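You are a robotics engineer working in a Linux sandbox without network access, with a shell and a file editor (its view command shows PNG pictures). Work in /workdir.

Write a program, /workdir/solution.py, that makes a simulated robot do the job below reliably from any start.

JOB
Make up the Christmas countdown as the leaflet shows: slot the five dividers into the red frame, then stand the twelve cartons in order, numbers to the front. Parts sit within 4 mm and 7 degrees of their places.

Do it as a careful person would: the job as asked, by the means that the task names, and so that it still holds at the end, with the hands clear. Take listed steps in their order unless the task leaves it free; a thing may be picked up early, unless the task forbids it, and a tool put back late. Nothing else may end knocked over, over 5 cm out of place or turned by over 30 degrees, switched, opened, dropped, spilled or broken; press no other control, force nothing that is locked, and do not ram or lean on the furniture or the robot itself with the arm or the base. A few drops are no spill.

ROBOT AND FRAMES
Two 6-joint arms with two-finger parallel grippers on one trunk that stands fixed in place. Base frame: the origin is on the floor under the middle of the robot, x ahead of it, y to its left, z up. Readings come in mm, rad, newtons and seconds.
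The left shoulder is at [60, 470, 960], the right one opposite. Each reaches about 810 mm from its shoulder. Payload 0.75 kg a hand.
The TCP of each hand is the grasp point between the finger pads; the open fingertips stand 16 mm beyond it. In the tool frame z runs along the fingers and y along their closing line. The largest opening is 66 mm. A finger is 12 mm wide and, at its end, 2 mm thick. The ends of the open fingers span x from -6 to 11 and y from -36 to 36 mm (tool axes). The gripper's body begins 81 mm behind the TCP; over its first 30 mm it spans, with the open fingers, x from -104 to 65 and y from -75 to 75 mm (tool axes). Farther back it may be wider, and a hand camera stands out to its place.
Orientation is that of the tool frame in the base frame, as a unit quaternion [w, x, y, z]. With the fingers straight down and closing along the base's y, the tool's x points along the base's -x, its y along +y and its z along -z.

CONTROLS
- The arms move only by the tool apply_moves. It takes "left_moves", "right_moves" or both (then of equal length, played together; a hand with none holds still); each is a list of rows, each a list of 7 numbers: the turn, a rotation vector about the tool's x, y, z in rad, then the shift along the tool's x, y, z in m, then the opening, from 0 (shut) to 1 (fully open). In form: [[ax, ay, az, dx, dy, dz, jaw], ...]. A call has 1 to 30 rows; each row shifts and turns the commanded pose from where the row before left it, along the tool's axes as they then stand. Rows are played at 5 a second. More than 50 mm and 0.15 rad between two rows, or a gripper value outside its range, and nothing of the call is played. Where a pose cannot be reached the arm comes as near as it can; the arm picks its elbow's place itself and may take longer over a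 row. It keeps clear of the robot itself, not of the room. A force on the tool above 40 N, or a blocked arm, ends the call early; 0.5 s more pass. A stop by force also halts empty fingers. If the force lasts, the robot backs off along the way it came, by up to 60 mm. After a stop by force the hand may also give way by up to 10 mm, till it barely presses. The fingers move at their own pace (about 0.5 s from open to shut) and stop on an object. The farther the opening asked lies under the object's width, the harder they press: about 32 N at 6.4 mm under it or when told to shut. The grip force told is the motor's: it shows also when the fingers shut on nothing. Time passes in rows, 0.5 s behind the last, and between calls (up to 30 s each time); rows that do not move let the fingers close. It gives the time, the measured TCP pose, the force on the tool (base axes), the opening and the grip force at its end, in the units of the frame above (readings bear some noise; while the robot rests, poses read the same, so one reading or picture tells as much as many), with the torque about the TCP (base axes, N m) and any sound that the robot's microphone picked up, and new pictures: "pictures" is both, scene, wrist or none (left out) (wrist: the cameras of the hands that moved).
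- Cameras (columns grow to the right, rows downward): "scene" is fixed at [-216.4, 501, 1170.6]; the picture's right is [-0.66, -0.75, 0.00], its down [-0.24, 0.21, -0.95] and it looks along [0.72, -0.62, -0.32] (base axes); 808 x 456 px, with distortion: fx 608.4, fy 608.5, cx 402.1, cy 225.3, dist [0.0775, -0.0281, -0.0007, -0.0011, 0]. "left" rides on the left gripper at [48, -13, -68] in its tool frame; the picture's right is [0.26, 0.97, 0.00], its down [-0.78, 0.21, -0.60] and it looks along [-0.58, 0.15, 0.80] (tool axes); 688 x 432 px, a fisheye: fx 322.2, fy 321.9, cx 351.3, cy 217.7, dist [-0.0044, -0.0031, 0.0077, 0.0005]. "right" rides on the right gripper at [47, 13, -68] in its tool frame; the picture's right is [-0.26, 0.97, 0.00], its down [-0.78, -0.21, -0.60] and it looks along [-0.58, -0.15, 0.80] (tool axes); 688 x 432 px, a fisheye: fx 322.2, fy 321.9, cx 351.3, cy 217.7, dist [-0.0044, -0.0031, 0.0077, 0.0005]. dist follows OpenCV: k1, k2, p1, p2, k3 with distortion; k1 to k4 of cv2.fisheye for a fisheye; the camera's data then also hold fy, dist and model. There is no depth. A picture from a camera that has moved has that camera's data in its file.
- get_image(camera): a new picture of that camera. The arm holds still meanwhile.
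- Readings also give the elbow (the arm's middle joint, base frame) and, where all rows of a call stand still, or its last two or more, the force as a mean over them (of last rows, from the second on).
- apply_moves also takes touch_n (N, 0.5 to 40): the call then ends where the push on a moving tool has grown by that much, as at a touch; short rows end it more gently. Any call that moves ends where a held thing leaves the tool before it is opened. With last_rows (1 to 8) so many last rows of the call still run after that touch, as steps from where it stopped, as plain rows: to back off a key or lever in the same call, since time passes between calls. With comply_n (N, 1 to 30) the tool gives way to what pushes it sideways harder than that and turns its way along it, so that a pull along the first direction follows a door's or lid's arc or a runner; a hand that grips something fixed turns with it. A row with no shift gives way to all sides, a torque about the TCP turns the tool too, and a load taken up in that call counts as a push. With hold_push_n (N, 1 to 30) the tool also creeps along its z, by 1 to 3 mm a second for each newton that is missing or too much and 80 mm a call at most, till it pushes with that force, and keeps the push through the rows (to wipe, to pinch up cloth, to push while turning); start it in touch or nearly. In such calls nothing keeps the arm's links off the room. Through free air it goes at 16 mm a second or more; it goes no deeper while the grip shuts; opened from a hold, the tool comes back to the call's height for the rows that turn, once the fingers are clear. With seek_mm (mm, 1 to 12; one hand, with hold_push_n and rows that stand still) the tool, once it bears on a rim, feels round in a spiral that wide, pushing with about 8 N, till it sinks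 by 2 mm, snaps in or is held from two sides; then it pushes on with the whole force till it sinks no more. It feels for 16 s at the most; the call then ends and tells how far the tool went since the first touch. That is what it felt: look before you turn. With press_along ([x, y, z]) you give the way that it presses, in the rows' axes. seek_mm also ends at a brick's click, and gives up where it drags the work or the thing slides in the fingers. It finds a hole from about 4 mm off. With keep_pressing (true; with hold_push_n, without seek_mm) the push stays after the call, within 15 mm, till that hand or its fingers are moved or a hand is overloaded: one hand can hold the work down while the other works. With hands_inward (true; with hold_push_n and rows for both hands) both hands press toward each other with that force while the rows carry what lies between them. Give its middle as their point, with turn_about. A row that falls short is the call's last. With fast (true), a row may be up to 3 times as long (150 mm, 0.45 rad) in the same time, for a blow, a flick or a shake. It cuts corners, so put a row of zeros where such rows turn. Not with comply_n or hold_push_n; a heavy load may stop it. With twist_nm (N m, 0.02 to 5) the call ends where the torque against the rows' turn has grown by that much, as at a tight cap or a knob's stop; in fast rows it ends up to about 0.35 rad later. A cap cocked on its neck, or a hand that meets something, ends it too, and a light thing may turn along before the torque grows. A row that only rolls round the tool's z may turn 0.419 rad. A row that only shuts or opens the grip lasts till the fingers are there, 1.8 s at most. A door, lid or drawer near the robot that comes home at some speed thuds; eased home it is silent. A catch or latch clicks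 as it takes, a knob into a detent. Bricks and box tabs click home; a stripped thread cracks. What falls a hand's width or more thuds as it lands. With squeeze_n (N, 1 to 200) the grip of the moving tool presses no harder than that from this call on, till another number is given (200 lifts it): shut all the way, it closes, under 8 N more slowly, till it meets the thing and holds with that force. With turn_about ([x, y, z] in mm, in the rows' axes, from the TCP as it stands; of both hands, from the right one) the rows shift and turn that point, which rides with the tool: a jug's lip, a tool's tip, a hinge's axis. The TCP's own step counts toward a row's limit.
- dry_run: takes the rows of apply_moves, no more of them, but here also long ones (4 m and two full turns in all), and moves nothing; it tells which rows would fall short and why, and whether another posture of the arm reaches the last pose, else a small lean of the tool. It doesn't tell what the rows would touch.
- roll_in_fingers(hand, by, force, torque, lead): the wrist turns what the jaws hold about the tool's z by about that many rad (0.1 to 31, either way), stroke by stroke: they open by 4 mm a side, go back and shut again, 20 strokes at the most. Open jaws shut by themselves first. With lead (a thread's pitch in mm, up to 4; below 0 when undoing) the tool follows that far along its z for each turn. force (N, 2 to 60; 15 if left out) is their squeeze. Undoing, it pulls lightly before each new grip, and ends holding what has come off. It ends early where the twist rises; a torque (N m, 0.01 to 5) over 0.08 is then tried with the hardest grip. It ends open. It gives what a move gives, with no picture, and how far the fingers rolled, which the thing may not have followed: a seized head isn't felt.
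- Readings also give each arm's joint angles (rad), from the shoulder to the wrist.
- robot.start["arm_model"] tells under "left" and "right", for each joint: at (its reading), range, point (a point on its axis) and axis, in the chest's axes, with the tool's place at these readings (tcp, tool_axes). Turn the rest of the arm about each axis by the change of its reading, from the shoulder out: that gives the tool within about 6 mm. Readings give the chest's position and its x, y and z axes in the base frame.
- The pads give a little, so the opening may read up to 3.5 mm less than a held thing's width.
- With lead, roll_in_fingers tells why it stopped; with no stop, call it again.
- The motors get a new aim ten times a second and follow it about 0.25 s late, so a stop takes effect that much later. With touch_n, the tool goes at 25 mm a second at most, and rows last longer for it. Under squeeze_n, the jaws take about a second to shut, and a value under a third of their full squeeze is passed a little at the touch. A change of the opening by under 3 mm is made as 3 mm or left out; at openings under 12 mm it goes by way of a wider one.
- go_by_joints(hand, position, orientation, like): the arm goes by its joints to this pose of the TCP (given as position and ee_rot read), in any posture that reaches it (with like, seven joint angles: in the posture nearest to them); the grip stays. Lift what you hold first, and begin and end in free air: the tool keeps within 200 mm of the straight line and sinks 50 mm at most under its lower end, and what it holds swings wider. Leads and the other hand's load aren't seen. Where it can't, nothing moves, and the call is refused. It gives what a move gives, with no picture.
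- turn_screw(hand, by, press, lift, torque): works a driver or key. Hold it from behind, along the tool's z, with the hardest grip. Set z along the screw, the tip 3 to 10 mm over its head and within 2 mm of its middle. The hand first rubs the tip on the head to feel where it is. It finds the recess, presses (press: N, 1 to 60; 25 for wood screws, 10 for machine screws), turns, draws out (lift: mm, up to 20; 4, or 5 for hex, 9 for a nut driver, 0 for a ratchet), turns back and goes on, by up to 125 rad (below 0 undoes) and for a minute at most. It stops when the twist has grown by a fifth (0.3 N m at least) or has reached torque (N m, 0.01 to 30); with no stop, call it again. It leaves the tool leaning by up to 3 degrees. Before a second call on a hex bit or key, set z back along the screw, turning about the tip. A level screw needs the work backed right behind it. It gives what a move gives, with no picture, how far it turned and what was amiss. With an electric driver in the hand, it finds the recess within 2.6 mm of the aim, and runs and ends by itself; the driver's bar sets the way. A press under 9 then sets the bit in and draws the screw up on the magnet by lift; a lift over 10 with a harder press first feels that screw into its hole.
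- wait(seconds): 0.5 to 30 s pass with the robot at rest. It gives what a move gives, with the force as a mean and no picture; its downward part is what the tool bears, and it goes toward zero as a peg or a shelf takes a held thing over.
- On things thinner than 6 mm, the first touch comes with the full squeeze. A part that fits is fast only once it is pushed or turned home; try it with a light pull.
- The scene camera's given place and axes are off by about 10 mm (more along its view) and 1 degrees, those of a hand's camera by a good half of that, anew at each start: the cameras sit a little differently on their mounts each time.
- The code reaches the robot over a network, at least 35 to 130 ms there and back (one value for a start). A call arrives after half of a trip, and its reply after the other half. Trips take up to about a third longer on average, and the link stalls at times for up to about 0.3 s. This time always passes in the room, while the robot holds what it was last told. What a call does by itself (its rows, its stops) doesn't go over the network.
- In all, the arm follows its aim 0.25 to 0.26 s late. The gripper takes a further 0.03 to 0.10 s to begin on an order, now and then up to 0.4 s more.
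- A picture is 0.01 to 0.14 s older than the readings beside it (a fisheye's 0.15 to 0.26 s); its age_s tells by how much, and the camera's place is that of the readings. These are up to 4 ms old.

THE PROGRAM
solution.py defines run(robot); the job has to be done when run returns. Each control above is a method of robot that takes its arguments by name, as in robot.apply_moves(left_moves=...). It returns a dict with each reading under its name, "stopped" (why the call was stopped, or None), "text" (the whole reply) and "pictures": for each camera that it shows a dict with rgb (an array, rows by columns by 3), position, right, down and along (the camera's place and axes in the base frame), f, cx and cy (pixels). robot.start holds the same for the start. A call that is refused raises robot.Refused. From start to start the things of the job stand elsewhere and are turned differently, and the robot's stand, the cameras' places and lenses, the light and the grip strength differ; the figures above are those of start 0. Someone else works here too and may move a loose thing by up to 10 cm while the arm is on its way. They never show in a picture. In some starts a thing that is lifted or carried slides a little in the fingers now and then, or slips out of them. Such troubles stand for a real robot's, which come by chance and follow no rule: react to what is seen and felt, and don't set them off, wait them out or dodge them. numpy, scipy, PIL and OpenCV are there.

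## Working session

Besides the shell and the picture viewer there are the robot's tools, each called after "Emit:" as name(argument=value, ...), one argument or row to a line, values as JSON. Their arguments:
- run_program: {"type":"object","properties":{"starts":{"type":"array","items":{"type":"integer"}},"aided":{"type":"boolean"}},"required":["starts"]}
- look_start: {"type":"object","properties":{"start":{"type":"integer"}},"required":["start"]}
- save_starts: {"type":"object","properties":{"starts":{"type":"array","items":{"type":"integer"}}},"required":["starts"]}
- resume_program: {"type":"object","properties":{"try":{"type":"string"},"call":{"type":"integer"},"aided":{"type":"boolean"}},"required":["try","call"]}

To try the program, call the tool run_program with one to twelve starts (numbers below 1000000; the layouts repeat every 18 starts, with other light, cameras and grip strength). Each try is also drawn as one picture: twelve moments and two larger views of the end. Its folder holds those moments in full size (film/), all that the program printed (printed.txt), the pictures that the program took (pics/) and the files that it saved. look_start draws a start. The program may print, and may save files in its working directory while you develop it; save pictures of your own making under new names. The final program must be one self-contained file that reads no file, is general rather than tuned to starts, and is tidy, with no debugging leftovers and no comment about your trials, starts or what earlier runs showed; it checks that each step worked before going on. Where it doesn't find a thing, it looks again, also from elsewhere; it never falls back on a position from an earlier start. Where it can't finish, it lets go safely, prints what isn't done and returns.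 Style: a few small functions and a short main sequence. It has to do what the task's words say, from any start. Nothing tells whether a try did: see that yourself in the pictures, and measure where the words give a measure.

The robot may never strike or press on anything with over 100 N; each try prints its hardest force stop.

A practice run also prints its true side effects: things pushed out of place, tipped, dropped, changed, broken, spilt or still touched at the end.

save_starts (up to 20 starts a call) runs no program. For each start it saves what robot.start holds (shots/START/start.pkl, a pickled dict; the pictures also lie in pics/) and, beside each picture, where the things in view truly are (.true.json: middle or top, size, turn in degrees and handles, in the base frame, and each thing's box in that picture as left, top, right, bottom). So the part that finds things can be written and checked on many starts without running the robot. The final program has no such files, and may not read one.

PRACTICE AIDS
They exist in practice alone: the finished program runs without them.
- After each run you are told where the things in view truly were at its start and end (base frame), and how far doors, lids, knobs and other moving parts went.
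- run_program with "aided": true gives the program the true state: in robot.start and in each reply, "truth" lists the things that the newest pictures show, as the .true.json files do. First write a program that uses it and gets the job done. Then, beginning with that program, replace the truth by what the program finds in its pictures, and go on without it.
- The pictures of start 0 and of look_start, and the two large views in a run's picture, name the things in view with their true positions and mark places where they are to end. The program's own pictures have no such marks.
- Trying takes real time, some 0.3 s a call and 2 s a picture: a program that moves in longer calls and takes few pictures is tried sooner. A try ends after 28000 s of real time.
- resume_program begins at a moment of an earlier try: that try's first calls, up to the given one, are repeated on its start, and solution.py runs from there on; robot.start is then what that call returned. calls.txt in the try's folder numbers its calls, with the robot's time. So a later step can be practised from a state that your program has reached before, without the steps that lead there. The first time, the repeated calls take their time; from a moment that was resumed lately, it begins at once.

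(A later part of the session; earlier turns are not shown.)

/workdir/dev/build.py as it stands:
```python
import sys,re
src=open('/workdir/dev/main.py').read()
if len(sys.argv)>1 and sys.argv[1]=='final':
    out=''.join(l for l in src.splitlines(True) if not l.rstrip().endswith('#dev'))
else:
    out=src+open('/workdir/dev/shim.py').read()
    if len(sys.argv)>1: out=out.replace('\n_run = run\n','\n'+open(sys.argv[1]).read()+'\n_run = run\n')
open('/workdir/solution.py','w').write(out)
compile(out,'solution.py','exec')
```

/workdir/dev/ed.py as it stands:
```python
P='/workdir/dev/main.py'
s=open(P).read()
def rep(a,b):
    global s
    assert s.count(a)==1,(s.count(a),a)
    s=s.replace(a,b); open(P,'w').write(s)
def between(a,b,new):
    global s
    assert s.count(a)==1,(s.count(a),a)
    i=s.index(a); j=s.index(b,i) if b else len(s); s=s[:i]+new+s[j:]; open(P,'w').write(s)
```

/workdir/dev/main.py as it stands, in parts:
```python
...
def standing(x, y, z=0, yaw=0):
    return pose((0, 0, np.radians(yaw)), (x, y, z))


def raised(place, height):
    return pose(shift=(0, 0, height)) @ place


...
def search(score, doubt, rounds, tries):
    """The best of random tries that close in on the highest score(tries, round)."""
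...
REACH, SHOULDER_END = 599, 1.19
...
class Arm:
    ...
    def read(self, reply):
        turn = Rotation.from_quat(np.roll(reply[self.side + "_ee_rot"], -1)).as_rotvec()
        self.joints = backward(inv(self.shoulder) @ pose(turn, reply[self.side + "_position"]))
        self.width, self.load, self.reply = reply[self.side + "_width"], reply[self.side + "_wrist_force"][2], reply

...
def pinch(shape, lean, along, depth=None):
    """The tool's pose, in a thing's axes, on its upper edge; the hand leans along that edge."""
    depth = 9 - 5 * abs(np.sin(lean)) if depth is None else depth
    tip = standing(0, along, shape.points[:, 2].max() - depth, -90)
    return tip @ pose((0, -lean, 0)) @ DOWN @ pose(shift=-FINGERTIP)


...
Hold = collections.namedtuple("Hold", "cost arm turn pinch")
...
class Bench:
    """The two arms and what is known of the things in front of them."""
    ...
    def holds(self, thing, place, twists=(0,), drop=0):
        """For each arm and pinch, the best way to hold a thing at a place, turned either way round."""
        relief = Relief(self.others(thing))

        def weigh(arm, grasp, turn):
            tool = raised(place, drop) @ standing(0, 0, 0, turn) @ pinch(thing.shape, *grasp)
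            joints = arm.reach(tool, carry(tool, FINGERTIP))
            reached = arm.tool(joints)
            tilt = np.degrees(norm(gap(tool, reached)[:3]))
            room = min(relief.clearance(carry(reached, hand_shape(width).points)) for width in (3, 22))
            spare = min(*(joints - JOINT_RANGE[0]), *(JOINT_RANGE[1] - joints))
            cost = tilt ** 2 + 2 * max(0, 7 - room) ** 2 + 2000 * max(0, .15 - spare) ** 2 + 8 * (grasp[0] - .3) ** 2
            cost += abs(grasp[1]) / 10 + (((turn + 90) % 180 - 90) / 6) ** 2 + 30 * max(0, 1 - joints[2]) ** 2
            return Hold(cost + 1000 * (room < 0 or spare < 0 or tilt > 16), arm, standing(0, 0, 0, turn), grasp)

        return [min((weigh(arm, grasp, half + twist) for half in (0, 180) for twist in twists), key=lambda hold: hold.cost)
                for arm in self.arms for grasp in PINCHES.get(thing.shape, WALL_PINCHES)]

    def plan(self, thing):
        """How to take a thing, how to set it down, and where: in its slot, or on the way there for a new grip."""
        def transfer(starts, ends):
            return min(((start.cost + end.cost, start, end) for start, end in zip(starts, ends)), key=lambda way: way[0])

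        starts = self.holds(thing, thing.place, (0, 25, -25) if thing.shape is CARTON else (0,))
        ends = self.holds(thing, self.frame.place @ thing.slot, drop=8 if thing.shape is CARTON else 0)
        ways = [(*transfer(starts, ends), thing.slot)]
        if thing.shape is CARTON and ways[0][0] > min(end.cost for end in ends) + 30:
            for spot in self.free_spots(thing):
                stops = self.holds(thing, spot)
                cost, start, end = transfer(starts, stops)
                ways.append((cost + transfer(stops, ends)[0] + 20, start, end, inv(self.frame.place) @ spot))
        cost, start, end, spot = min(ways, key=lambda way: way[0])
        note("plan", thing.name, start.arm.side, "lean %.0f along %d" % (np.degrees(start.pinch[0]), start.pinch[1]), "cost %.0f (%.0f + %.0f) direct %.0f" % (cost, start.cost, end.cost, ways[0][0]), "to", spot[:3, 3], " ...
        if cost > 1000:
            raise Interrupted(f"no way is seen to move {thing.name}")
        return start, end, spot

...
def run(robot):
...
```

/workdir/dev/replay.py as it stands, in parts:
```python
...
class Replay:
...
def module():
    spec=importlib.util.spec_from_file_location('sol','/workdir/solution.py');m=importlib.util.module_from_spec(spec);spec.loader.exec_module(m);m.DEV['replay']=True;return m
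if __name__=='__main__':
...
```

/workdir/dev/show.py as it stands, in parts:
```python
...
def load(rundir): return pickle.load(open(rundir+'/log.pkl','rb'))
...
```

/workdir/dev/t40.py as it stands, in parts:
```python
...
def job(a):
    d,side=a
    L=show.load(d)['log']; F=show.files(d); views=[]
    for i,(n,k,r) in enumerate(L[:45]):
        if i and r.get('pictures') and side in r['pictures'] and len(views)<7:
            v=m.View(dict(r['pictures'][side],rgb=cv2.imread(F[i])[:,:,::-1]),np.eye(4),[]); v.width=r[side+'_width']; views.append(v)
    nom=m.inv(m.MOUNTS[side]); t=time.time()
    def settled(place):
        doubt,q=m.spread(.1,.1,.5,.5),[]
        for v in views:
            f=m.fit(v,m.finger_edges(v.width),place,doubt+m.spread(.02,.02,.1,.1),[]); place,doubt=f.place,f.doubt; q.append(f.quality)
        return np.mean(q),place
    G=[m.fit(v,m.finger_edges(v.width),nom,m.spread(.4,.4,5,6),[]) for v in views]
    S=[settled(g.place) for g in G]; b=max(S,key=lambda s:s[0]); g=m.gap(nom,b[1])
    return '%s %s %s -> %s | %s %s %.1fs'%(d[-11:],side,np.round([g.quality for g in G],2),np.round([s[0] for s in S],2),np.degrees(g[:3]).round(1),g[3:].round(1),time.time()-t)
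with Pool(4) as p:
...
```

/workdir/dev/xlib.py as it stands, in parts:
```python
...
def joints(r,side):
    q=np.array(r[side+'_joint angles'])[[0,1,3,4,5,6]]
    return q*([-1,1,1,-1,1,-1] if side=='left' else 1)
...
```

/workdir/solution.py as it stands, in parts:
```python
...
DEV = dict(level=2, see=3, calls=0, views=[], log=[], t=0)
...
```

View /workdir/dev/a.png

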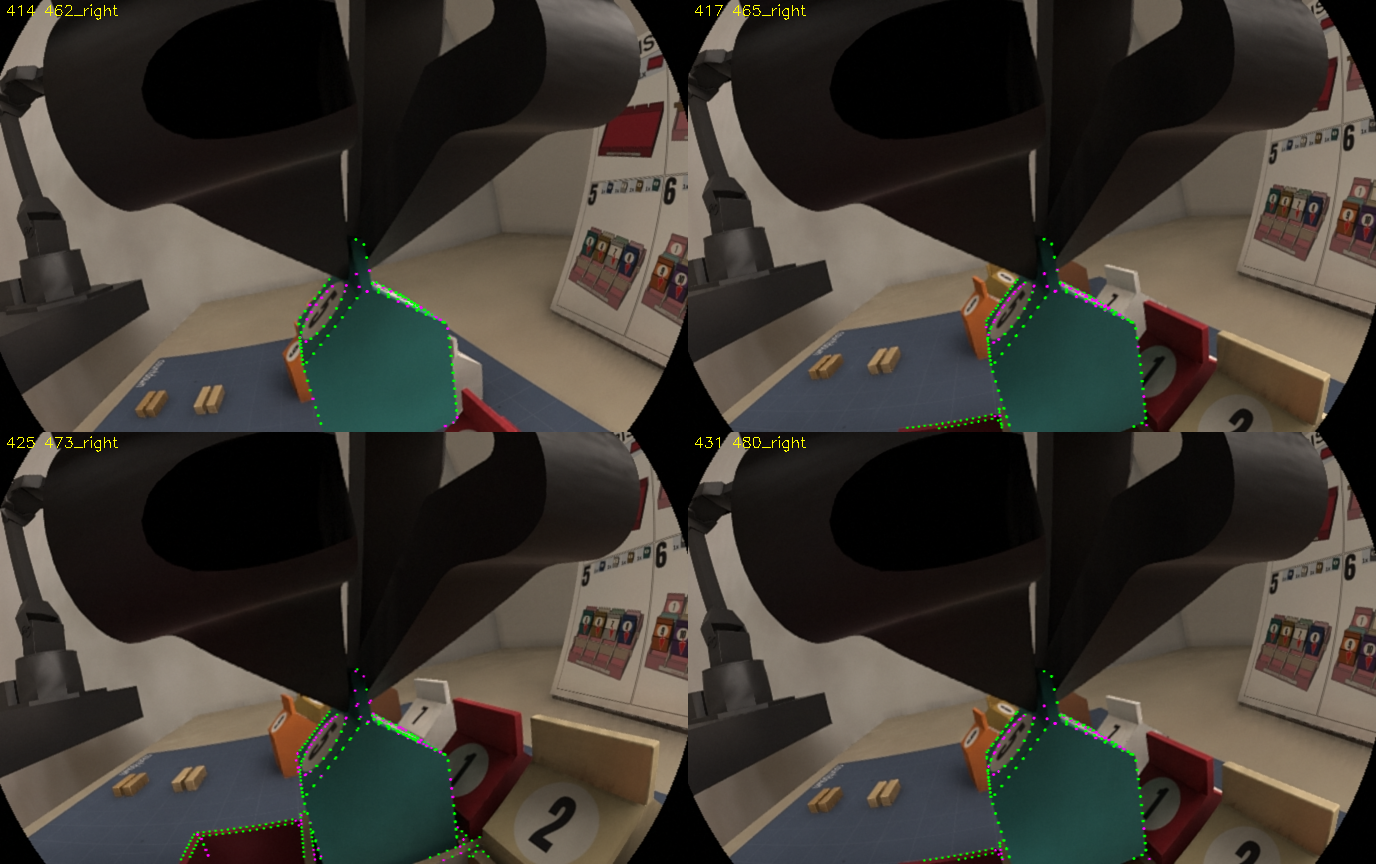

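```bash
cd /workdir/dev; cat > t67.py <<'E'
import glob,re,numpy as np,sys,pickle,collections
rows=[]
for f in sorted(sum((glob.glob(f'/workdir/runs/{a}_*/notes.txt') for a in sys.argv[1:]),[])):
    n=f.split('/')[3][1:].replace('start',''); log=pickle.load(open(f.replace('notes.txt','log.pkl'),'rb'))['log']; cur=None
    for l in open(f):
        c=int(l[1:].split()[0]) if l[0]=='[' else 0
        if m:=re.search(r'plan (carton \d+|long divider \d|short divider \d).*? (left|right) lean (-?\d+) along (-?\d+) cost (\d+) \((\d+) \+ (\d+)\) direct (\d+)',l):
            cur=dict(run=n,name=m[1],side=m[2],lean=int(m[3]),cost=int(m[5]),start=int(m[6]),end=int(m[7]),direct=int(m[8]),blocked=0,call=c,j=None,f=0,pj=None); rows.append(cur)
        elif 'plan slide' in l: cur=None
        elif cur and ('BLOCKED' in l or '] down' in l):
            cur['blocked']+='BLOCKED' in l; j=log[c][2][cur['side']+'_joint angles']; cur['j']=(j[1],j[3])
        elif cur and 'pinched' in l: j=log[c][2][cur['side']+'_joint angles']; cur['pj']=(j[1],j[3])
        elif cur and ' ease ' in l: cur['f']=max(cur['f'],np.linalg.norm(log[c][2][cur['side']+'_wrist_force']))
rows=[r for r in rows if r['j']]
for lo,hi in((0,.6),(.6,.7),(.7,.8),(.8,.9),(.9,1.1),(1.1,3)):
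    R=[r for r in rows if lo<=r['j'][1]<hi]; P=[r for r in rows if lo<=r['pj'][1]<hi]
    if R or P: print('elbow',lo,hi,'puts',len(R),'blocked',sum(r['blocked']>0 for r in R),'max f %.0f'%max([r['f'] for r in R]+[0]),'| picks',len(P),'max f %.0f'%max([r['f'] for r in P]+[0]))
for r in rows:
    if r['blocked'] or r['j'][1]<.68: print(r['run'],r['name'],r['side'],r['lean'],'cost',r['cost'],r['start'],r['end'],'blocked',r['blocked'],r['j'],'f %.0f'%r['f'])
E
python t67.py 020 021 022
```

```text
elbow 0 0.6 puts 7 blocked 0 max f 24 | picks 5 max f 24
elbow 0.6 0.7 puts 36 blocked 2 max f 35 | picks 9 max f 23
elbow 0.7 0.8 puts 66 blocked 3 max f 24 | picks 24 max f 22
elbow 0.8 0.9 puts 86 blocked 2 max f 23 | picks 29 max f 22
elbow 0.9 1.1 puts 187 blocked 7 max f 22 | picks 62 max f 35
elbow 1.1 3 puts 216 blocked 2 max f 24 | picks 469 max f 30
20_103 short divider 2 right 42 cost 5 2 2 blocked 1 (0.773, 1.506) f 18
20_103 carton 12 right 15 cost 0 0 0 blocked 1 (0.569, 1.611) f 12
20_104 long divider 1 left -15 cost 19 7 12 blocked 0 (1.187, 0.527) f 22
20_104 short divider 3 right 25 cost 4 0 4 blocked 0 (1.14, 0.648) f 24
20_106 short divider 1 left 15 cost 1 1 0 blocked 2 (0.976, 0.948) f 15
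20_106 carton 4 left 48 cost 27 3 24 blocked 0 (1.194, 0.602) f 24
20_109 short divider 2 right 35 cost 4 2 2 blocked 1 (1.035, 0.899) f 22
20_116 short divider 2 left 42 cost 10 2 8 blocked 1 (1.168, 0.726) f 24
20_116 carton 1 right 54 cost 17 4 13 blocked 0 (1.189, 0.668) f 23
20_17 long divider 1 left 15 cost 216 199 17 blocked 0 (1.162, 0.541) f 24
20_17 short divider 3 right 25 cost 5 0 5 blocked 0 (1.175, 0.609) f 19
20_17 carton 10 right 48 cost 8 2 5 blocked 0 (1.159, 0.668) f 21
21_205 carton 10 right 54 cost 21 5 17 blocked 0 (1.194, 0.667) f 20
21_206 carton 1 right 54 cost 14 4 10 blocked 0 (1.185, 0.672) f 24
21_208 carton 2 left 25 cost 3 0 3 blocked 0 (1.068, 0.675) f 14
21_208 carton 4 left 48 cost 11 2 8 blocked 0 (1.187, 0.606) f 23
21_209 short divider 1 left 25 cost 0 0 0 blocked 1 (0.949, 1.051) f 18
21_209 carton 4 left 48 cost 14 2 12 blocked 0 (1.197, 0.604) f 30
21_210 carton 5 right 54 cost 12 4 8 blocked 3 (1.203, 0.614) f 23
21_211 short divider 1 left 25 cost 4 0 3 blocked 0 (1.159, 0.618) f 21
21_212 short divider 3 right 25 cost 3 0 3 blocked 0 (1.138, 0.661) f 20
21_212 carton 5 right 54 cost 36 22 14 blocked 0 (1.201, 0.653) f 27
21_213 long divider 1 right 25 cost 4 2 2 blocked 1 (0.951, 1.047) f 16
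21_213 short divider 1 left 42 cost 9 2 6 blocked 0 (1.196, 0.665) f 23
21_213 carton 11 left 35 cost 12 4 8 blocked 0 (1.173, 0.531) f 23
21_214 carton 4 left 48 cost 13 2 10 blocked 0 (1.194, 0.616) f 23
21_214 carton 8 right 25 cost 0 0 0 blocked 1 (0.944, 0.929) f 19
21_215 carton 3 right 54 cost 10 3 6 blocked 0 (1.182, 0.679) f 20
21_215 carton 10 right 48 cost 8 2 5 blocked 0 (1.176, 0.632) f 19
21_215 carton 11 left 35 cost 3 1 2 blocked 1 (1.021, 0.822) f 20
21_216 long divider 1 right 25 cost 62 56 6 blocked 0 (1.157, 0.621) f 17
21_216 short divider 1 left 25 cost 2 0 2 blocked 0 (1.143, 0.661) f 23
21_216 carton 11 left 48 cost 7 2 5 blocked 1 (1.119, 0.738) f 23
22_302 short divider 3 right 25 cost 4 0 3 blocked 0 (1.136, 0.658) f 22
22_302 carton 5 right 54 cost 34 22 13 blocked 0 (1.21, 0.59) f 23
22_303 long divider 1 right 25 cost 4 2 2 blocked 1 (0.981, 0.986) f 20
22_303 carton 11 left 35 cost 11 4 7 blocked 0 (1.131, 0.611) f 23
22_304 carton 4 left 48 cost 12 2 10 blocked 0 (1.203, 0.578) f 23
22_304 carton 5 right 54 cost 10 3 7 blocked 2 (1.189, 0.663) f 35
22_305 short divider 2 left 35 cost 3 2 2 blocked 1 (1.018, 0.969) f 17
22_305 short divider 3 right 25 cost 5 0 5 blocked 0 (1.182, 0.595) f 20
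22_305 carton 3 right 54 cost 10 3 7 blocked 0 (1.194, 0.649) f 21
22_305 carton 10 right 48 cost 8 2 5 blocked 0 (1.159, 0.667) f 15
22_306 long divider 1 right 25 cost 60 54 6 blocked 0 (1.154, 0.63) f 25
22_306 short divider 1 left 25 cost 3 0 3 blocked 0 (1.143, 0.667) f 15
22_306 carton 2 left 54 cost 10 3 7 blocked 0 (1.197, 0.646) f 24
22_307 carton 1 right 54 cost 22 4 18 blocked 0 (1.199, 0.66) f 25
22_307 carton 6 left 25 cost 6 1 5 blocked 0 (1.129, 0.562) f 21
22_310 carton 11 left 25 cost 0 0 0 blocked 1 (0.934, 0.946) f 18
22_310 carton 12 right 42 cost 4 2 3 blocked 1 (1.072, 0.789) f 21
22_311 short divider 1 left 25 cost 4 0 4 blocked 0 (1.145, 0.644) f 23
```

```bash
cd /workdir/dev; cat > t68.py <<'E'
import glob,re,numpy as np,sys
for f in sorted(sum((glob.glob(f'/workdir/runs/{a}_*/notes.txt') for a in sys.argv[1:]),[])):
    n=f.split('/')[3][1:].replace('start',''); L=open(f).read().splitlines(); name=''; out=[]
    for i,l in enumerate(L):
        if m:=re.search(r'plan (\w+ \w+ ?\d?).*lean (-?\d+)',l): name=m[1]+' lean '+m[2]
        if m:=re.search(r'height ([\d.]+)',l): h=m[1]
        if 'SLID' in l:
            m=re.search(r'in hand ([\d.]+) \[.*?\] ([\d.]+) \[(.*?)\]',L[i-1]); g=np.array(m[3].split(),float)
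            if np.linalg.norm(g[3:])>2.5 or abs(g[0])>4: print(n,l.split()[0],name,'h',h,m[1],m[2],g)
E
python t68.py 019 020 021 022
```

```text
19_14 [327 carton 3  lean 54 h 51.6 0.37 0.46 [ 2.8 -1.   2.1  0.2 -2.5 -1.2]
19_14 [402 carton 5  lean 54 h 52.4 0.35 0.58 [ 9.2  0.6 -5.2 -0.1 -0.2 -0.1]
19_15 [273 carton 2  lean 42 h 49.9 0.48 0.56 [ 1.5  0.6 -0.3  0.1 -0.5 -3.3]
19_15 [467 carton 8  lean 15 h 48.9 0.49 0.60 [ 0.4 -0.1 -0.3 -0.2 -0.6 -2.9]
19_17 [104 long divider  lean 25 h 21.4 0.19 0.38 [ 3.9  0.6  2.4 -1.7 -1.5 -5.6]
19_5 [557 carton 12  lean 15 h 49.6 0.63 0.71 [ 0.4 -0.2 -0.1 -0.1  0.2 -3.7]
19_9 [348 carton 5  lean 48 h 51.7 0.32 0.63 [-4.3  0.3 -0.4  0.1 -0.3  1.4]
20_102 [224 carton 1  lean 15 h 49.2 0.49 0.62 [ 0.1  0.2 -0.7 -0.3 -0.7 -4.2]
20_103 [385 carton 6  lean 35 h 49.4 0.25 0.53 [-1.5 -0.2 -0.1  0.1 -1.2 -4.7]
20_103 [494 carton 9  lean 15 h 48.2 0.45 0.55 [ 0.6 -0.6  0.3 -0.2 -0.4 -3.7]
20_104 [211 short divider 2 lean 25 h 20.5 0.26 0.33 [-3.7 -0.3 -0.2  0.  -0.9 -3. ]
20_106 [156 short divider 1 lean 15 h 15.4 0.33 0.39 [2.2 0.2 0.5 0.1 1.6 3.9]
20_106 [193 short divider 1 lean 15 h 16.4 0.24 0.37 [3.1 0.  0.4 0.  0.1 2.6]
20_106 [263 short divider 1 lean 15 h 19.2 0.34 0.39 [ 2.9  0.1  0.5  0.  -1.7  4.3]
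20_106 [280 short divider 2 lean 25 h 16.3 0.29 0.60 [ -0.6   1.1   0.3   0.1 -11.2   0.7]
20_109 [203 short divider 2 lean 35 h 17.3 0.30 0.41 [-2.3  0.1 -0.2 -0.  -4.  -4.3]
20_109 [325 carton 1  lean 54 h 50.7 0.31 0.68 [-1.2  0.3 -0.7 -0.1 -1.8 -3.7]
20_110 [91 long divider 1 lean 15 h 16.7 0.47 0.53 [ 1.8  0.7 -0.7  0.5  2.7  2.9]
20_110 [124 long divider 2 lean 15 h 17.1 0.42 0.51 [ 1.8  0.7 -0.6  0.5  2.8  3.1]
20_116 [318 carton 3  lean -30 h 49.3 0.37 0.43 [-0.6 -0.4 -0.5  0.   0.1 -2.6]
20_116 [418 carton 6  lean 35 h 50.4 0.55 0.61 [ 0.9 -0.4  0.1 -0.1 -0.2 -3.8]
20_116 [470 carton 8  lean 15 h 48.2 0.40 0.50 [-1.8  0.2 -0.4 -0.1 -0.4 -3.2]
20_118 [226 carton 1  lean 42 h 51.6 0.28 0.55 [ 1.8  0.1 -0.2  0.  -0.1 -4.6]
20_118 [244 carton 1  lean 42 h 51.6 0.26 0.52 [-1.  -0.  -0.1 -0.  -0.5 -3.7]
20_17 [140 long divider 2 lean 25 h 18.0 0.30 0.42 [ 3.3 -0.3 -0.2 -0.1  3.1  0.4]
21_205 [250 carton 1  lean 35 h 49.4 0.17 0.58 [-0.1  0.6 -0.6 -0.   0.2 -5.1]
21_205 [468 carton 6  lean 15 h 50.7 0.42 0.52 [ 0.4 -0.8  0.4 -0.1 -0.3 -5.7]
21_206 [298 carton 3  lean -30 h 50.8 0.31 0.38 [ 1.1  0.8 -0.2 -0.   0.1 -2.6]
21_207 [300 carton 3  lean 48 h 51.1 0.34 0.61 [-0.3  0.1  0.2  0.1 -1.1 -3.8]
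21_207 [351 carton 5  lean 48 h 51.3 0.36 0.61 [-4.3 -0.4 -0.3 -0.  -0.2  0.9]
21_208 [531 carton 12  lean 15 h 50.0 0.49 0.57 [-2.6 -0.  -0.4 -0.1 -0.3 -2.9]
21_209 [124 long divider 2 lean 15 h 16.2 0.42 0.50 [ 1.6  0.7 -0.5  0.2  2.5  3.7]
21_210 [460 carton 5  lean 54 h 53.5 0.52 0.61 [ 3.3 -0.6  2.3 -0.5 -2.6 -0.3]
21_210 [513 carton 5  lean 54 h 53.5 0.47 0.58 [-6.4  0.9 -1.5  0.3  1.6  0.8]
21_210 [523 carton 5  lean 54 h 53.5 0.38 0.49 [ 0.5 -0.9 -1.   0.7  5.2  1.5]
21_211 [380 carton 4  lean 15 h 51.3 0.56 0.65 [-0.7 -0.4  0.3  0.2  1.   2.8]
21_211 [386 carton 4  lean 15 h 51.3 0.48 0.56 [-0.1  0.2 -0.3 -0.3  1.4  2.1]
21_213 [177 short divider 1 lean 42 h 17.3 0.28 0.32 [ 1.4  0.1  0.5  0.2  4.5 -0.7]
21_215 [398 carton 4  lean 25 h 47.6 0.44 0.64 [ 0.5 -0.3  0.3  0.1 -0.2 -5. ]
21_215 [638 carton 11  lean 35 h 51.0 0.45 0.58 [ 0.4 -0.4  0.1 -0.  -0.3 -4.2]
22_301 [120 long divider 2 lean 15 h 17.1 0.37 0.43 [ 2.5  0.8 -0.8  0.3  2.6  2.7]
22_302 [224 short divider 3 lean 25 h 17.8 0.40 0.47 [-1.4  0.1 -0.2  0.1  1.5  3.5]
22_302 [388 carton 5  lean 54 h 51.6 0.35 0.66 [-5.4  0.2 -0.3 -0.1 -2.7  0.9]
22_303 [81 long divider 1 lean 25 h 17.0 0.45 0.55 [ 4.3  1.  -0.5  0.5  2.4 -0.2]
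22_303 [154 long divider 2 lean 15 h 16.5 0.44 0.49 [ 2.5  1.1 -0.8  0.4  1.6  2.1]
22_304 [537 carton 8  lean 25 h 48.2 0.34 0.52 [-1.9 -0.1 -0.3 -0.1 -0.  -3.5]
22_306 [474 carton 7  lean 54 h 50.2 0.53 0.59 [ 3.1  0.7 -2.5 -0.5 -3.9 -2.1]
22_306 [491 carton 7  lean 54 h 50.2 0.34 0.47 [16.9  1.1  1.1 -0.1  1.8 -2.1]
22_306 [507 carton 8  lean 25 h 52.1 0.27 0.61 [-3.6  0.4 -0.7 -0.  -1.  -6.4]
22_306 [553 carton 9  lean 35 h 50.4 0.52 0.57 [ 0.2 -0.3  0.2  0.  -0.3 -2.6]
22_307 [545 carton 11  lean 35 h 51.0 0.42 0.47 [-0.8 -1.2  0.8 -0.3  2.3  1.8]
22_308 [92 long divider 1 lean 15 h 14.3 0.40 0.46 [ 1.8  0.6 -0.4  0.3  3.1  2.7]
22_308 [321 carton 4  lean 15 h 48.5 0.61 0.67 [ 0.5 -0.5  0.2 -0.  -0.2 -3.3]
22_308 [513 carton 10  lean 15 h 48.6 0.37 0.52 [ 0.1  0.1 -0.3 -0.  -0.4 -4.6]
22_308 [541 carton 11  lean 35 h 50.8 0.24 0.55 [ 0.  -0.4  0.2  0.1 -0.3 -5.2]
22_310 [390 carton 5  lean 48 h 51.0 0.29 0.50 [-6.5  0.5  0.6  0.1 -1.4  0.8]
22_310 [417 carton 6  lean 15 h 47.9 0.41 0.46 [ 0.2  0.2  0.1  0.3 -1.1 -2.4]
22_311 [120 long divider 2 lean 15 h 16.0 0.39 0.44 [ 0.8  8.6 -0.3 -1.2  1.7  2.5]
```

```bash
cd /workdir/dev; cp main.py main_v5.py; cat > e13.py <<'E'
from ed import *
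rep('''            cost += abs(grasp[1]) / 10 + (((turn + 90) % 180 - 90) / 6) ** 2 + 30 * max(0, 1 - joints[2]) ** 2
''','''            cost += abs(grasp[1]) / 10 + (((turn + 90) % 180 - 90) / 6) ** 2
            cost += 30 * max(0, 1 - joints[2]) ** 2 + 2500 * max(0, joints[1] + .08 - SHOULDER_END) ** 2
''')
rep("ways[0][0] > min(end.cost for end in ends) + 30:","ways[0][0] > min(end.cost for end in ends) + 15:")
rep("transfer(stops, ends)[0] + 20,","transfer(stops, ends)[0] + 15,")
E
python e13.py; cd ..; python dev/build.py; cd dev; cat > t69.py <<'E'
# old against new plans, at the states of logged runs
import replay,show,sys,pickle,numpy as np,t30,glob,io,contextlib
from multiprocessing import Pool
def job(n):
    m=t30.own(n); m.DEV['level']=0; new=replay.module(); new.DEV['level']=0; r=replay.Replay(n,True); r.mod=m; plan=m.Bench.plan; out=[]
    src=open('/workdir/solution.py').read(); import re,textwrap
    ns={}
    for f in('holds','plan'):
        code=textwrap.dedent(re.search(r'    def %s\(self.*?\n\n    def '%f,src,re.S)[0][:-8]); exec(code,m.__dict__,ns)
    old_holds=m.Bench.holds
    def show_(p): return p[0].arm.side[0],round(np.degrees(p[0].pinch[0])),p[0].pinch[1],'via' if p[2][2,3]<1 else 'direct',round(p[0].cost),round(p[1].cost)
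    def p(self,thing):
        m.Bench.holds=ns['holds']; b=ns['plan'](self,thing); m.Bench.holds=old_holds; a=plan(self,thing)
        if show_(a)[:4]!=show_(b)[:4]: out.append('%s %s %s -> %s'%(n,thing.name[:14],show_(a),show_(b)))
        return a
    m.Bench.plan=p
    with contextlib.redirect_stdout(io.StringIO()): m.run(r)
    return out
with Pool(2) as p: print('\n'.join(sum(p.map(job,['22_%d'%k for k in range(300,312)],1),[])).replace("'",""))
E
export OMP_NUM_THREADS=1 OPENBLAS_NUM_THREADS=1; time python t69.py
```

```text
22_300 short divider  (l, 25, 0, direct, 6, 0) -> (l, 25, 40, direct, 4, 4)
22_300 carton 5 (teal (l, 42, 9, direct, 7, 2) -> (r, 25, 0, via, 1, 0)
22_302 carton 3 (gree (r, 54, 0, direct, 3, 6) -> (r, 54, 9, direct, 4, 6)
22_302 carton 5 (teal (r, 54, 9, direct, 22, 13) -> (r, 35, 0, via, 19, 1)
22_302 carton 10 (pur (r, 48, 0, direct, 2, 5) -> (r, 54, 0, direct, 3, 4)
22_303 carton 7 (whit (l, 54, 0, direct, 21, 9) -> (l, 25, 0, via, 0, 0)
22_303 carton 11 (bro (l, 35, 9, direct, 4, 7) -> (l, 48, 0, direct, 8, 3)
22_304 carton 4 (pink (l, 48, 0, direct, 2, 10) -> (l, 15, 0, via, 0, 0)
22_304 carton 5 (teal (r, 54, 0, direct, 3, 7) -> (r, 54, 9, direct, 4, 8)
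22_305 short divider  (r, 25, 0, direct, 0, 5) -> (r, 42, -8, direct, 2, 6)
22_305 carton 3 (gree (r, 54, 0, direct, 3, 7) -> (r, 54, 9, direct, 4, 10)
22_305 carton 10 (pur (r, 48, 0, direct, 2, 5) -> (r, 48, 9, direct, 3, 5)
22_306 carton 4 (pink (l, 35, 0, via, 6, 1) -> (l, 35, 9, via, 8, 2)
22_306 carton 11 (bro (l, 48, 0, direct, 2, 5) -> (l, 54, 0, direct, 3, 4)
22_307 carton 1 (red) (r, 54, 9, direct, 4, 18) -> (r, 15, 0, via, 0, 0)
22_310 carton 5 (teal (l, 48, 9, direct, 43, 3) -> (r, 54, 9, via, 35, 4)
22_310 carton 10 (pur (l, 48, 0, direct, 21, 2) -> (r, 25, 0, via, 0, 0)
22_311 short divider  (l, 25, 0, direct, 0, 4) -> (l, 35, -8, direct, 2, 3)
real	6m25.344s
user	12m29.882s
sys	0m1.935s
```

```bash
cd /workdir/dev; cat > e14.py <<'E'
from ed import *
between('''            cost = tilt ** 2 + 2 * max(0, 7 - room) ** 2''','''            return Hold(''','''            twist = (turn + 90) % 180 - 90
            cost = tilt ** 2 + (twist / 6) ** 2 + 8 * (lean - .3) ** 2 + abs(along) / 10
            for weight, excess in [(2, 7 - room), (2000, .15 - spare), (200, lean - .73), (30, 1 - joints[2]),
                                   (2500, joints[1] + .08 - SHOULDER_END)]:
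                cost += weight * max(0, excess) ** 2
''')
rep('''        def weigh(arm, grasp, turn):
            tool = raised(place, drop) @ standing(0, 0, 0, turn) @ pinch(thing.shape, *grasp)
''','''        def weigh(arm, turn, lean, along):
            tool = raised(place, drop) @ standing(0, 0, 0, turn) @ pinch(thing.shape, lean, along)
''')
rep("arm, standing(0, 0, 0, turn), grasp)","arm, standing(0, 0, 0, turn), (lean, along))")
rep("weigh(arm, grasp, half + twist) for half","weigh(arm, half + twist, *grasp) for half")
rep('''        """For each arm and pinch, the best way to hold a thing at a place, turned either way round."""''',
'''        """For each arm and pinch, the best way to hold a thing at a place: with room, and far from the arm's limits."""''')
E
python e14.py; cd ..; python dev/build.py; sed -n '/def holds/,/def confirm/p' dev/main.py | grep -v '#dev'
```

```text
    def holds(self, thing, place, twists=(0,), drop=0):
        """For each arm and pinch, the best way to hold a thing at a place: with room, and far from the arm's limits."""
        relief = Relief(self.others(thing))

        def weigh(arm, turn, lean, along):
            tool = raised(place, drop) @ standing(0, 0, 0, turn) @ pinch(thing.shape, lean, along)
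            joints = arm.reach(tool, carry(tool, FINGERTIP))
            reached = arm.tool(joints)
            tilt = np.degrees(norm(gap(tool, reached)[:3]))
            room = min(relief.clearance(carry(reached, hand_shape(width).points)) for width in (3, 22))
            spare = min(*(joints - JOINT_RANGE[0]), *(JOINT_RANGE[1] - joints))
            twist = (turn + 90) % 180 - 90
            cost = tilt ** 2 + (twist / 6) ** 2 + 8 * (lean - .3) ** 2 + abs(along) / 10
            for weight, excess in [(2, 7 - room), (2000, .15 - spare), (200, lean - .73), (30, 1 - joints[2]),
                                   (2500, joints[1] + .08 - SHOULDER_END)]:
                cost += weight * max(0, excess) ** 2
            return Hold(cost + 1000 * (room < 0 or spare < 0 or tilt > 16), arm, standing(0, 0, 0, turn), (lean, along))

        return [min((weigh(arm, half + twist, *grasp) for half in (0, 180) for twist in twists), key=lambda hold: hold.cost)
                for arm in self.arms for grasp in PINCHES.get(thing.shape, WALL_PINCHES)]

    def plan(self, thing):
        """How to take a thing, how to set it down, and where: in its slot, or on the way there for a new grip."""
        def transfer(starts, ends):
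            return min(((start.cost + end.cost, start, end) for start, end in zip(starts, ends)), key=lambda way: way[0])

        starts = self.holds(thing, thing.place, (0, 25, -25) if thing.shape is CARTON else (0,))
        ends = self.holds(thing, self.frame.place @ thing.slot, drop=8 if thing.shape is CARTON else 0)
        ways = [(*transfer(starts, ends), thing.slot)]
        if thing.shape is CARTON and ways[0][0] > min(end.cost for end in ends) + 15:
            for spot in self.free_spots(thing):
                stops = self.holds(thing, spot)
                cost, start, end = transfer(starts, stops)
                ways.append((cost + transfer(stops, ends)[0] + 15, start, end, inv(self.frame.place) @ spot))
        cost, start, end, spot = min(ways, key=lambda way: way[0])
        if cost > 1000:
            raise Interrupted(f"no way is seen to move {thing.name}")
        return start, end, spot

    def confirm(self, view, thing):
```

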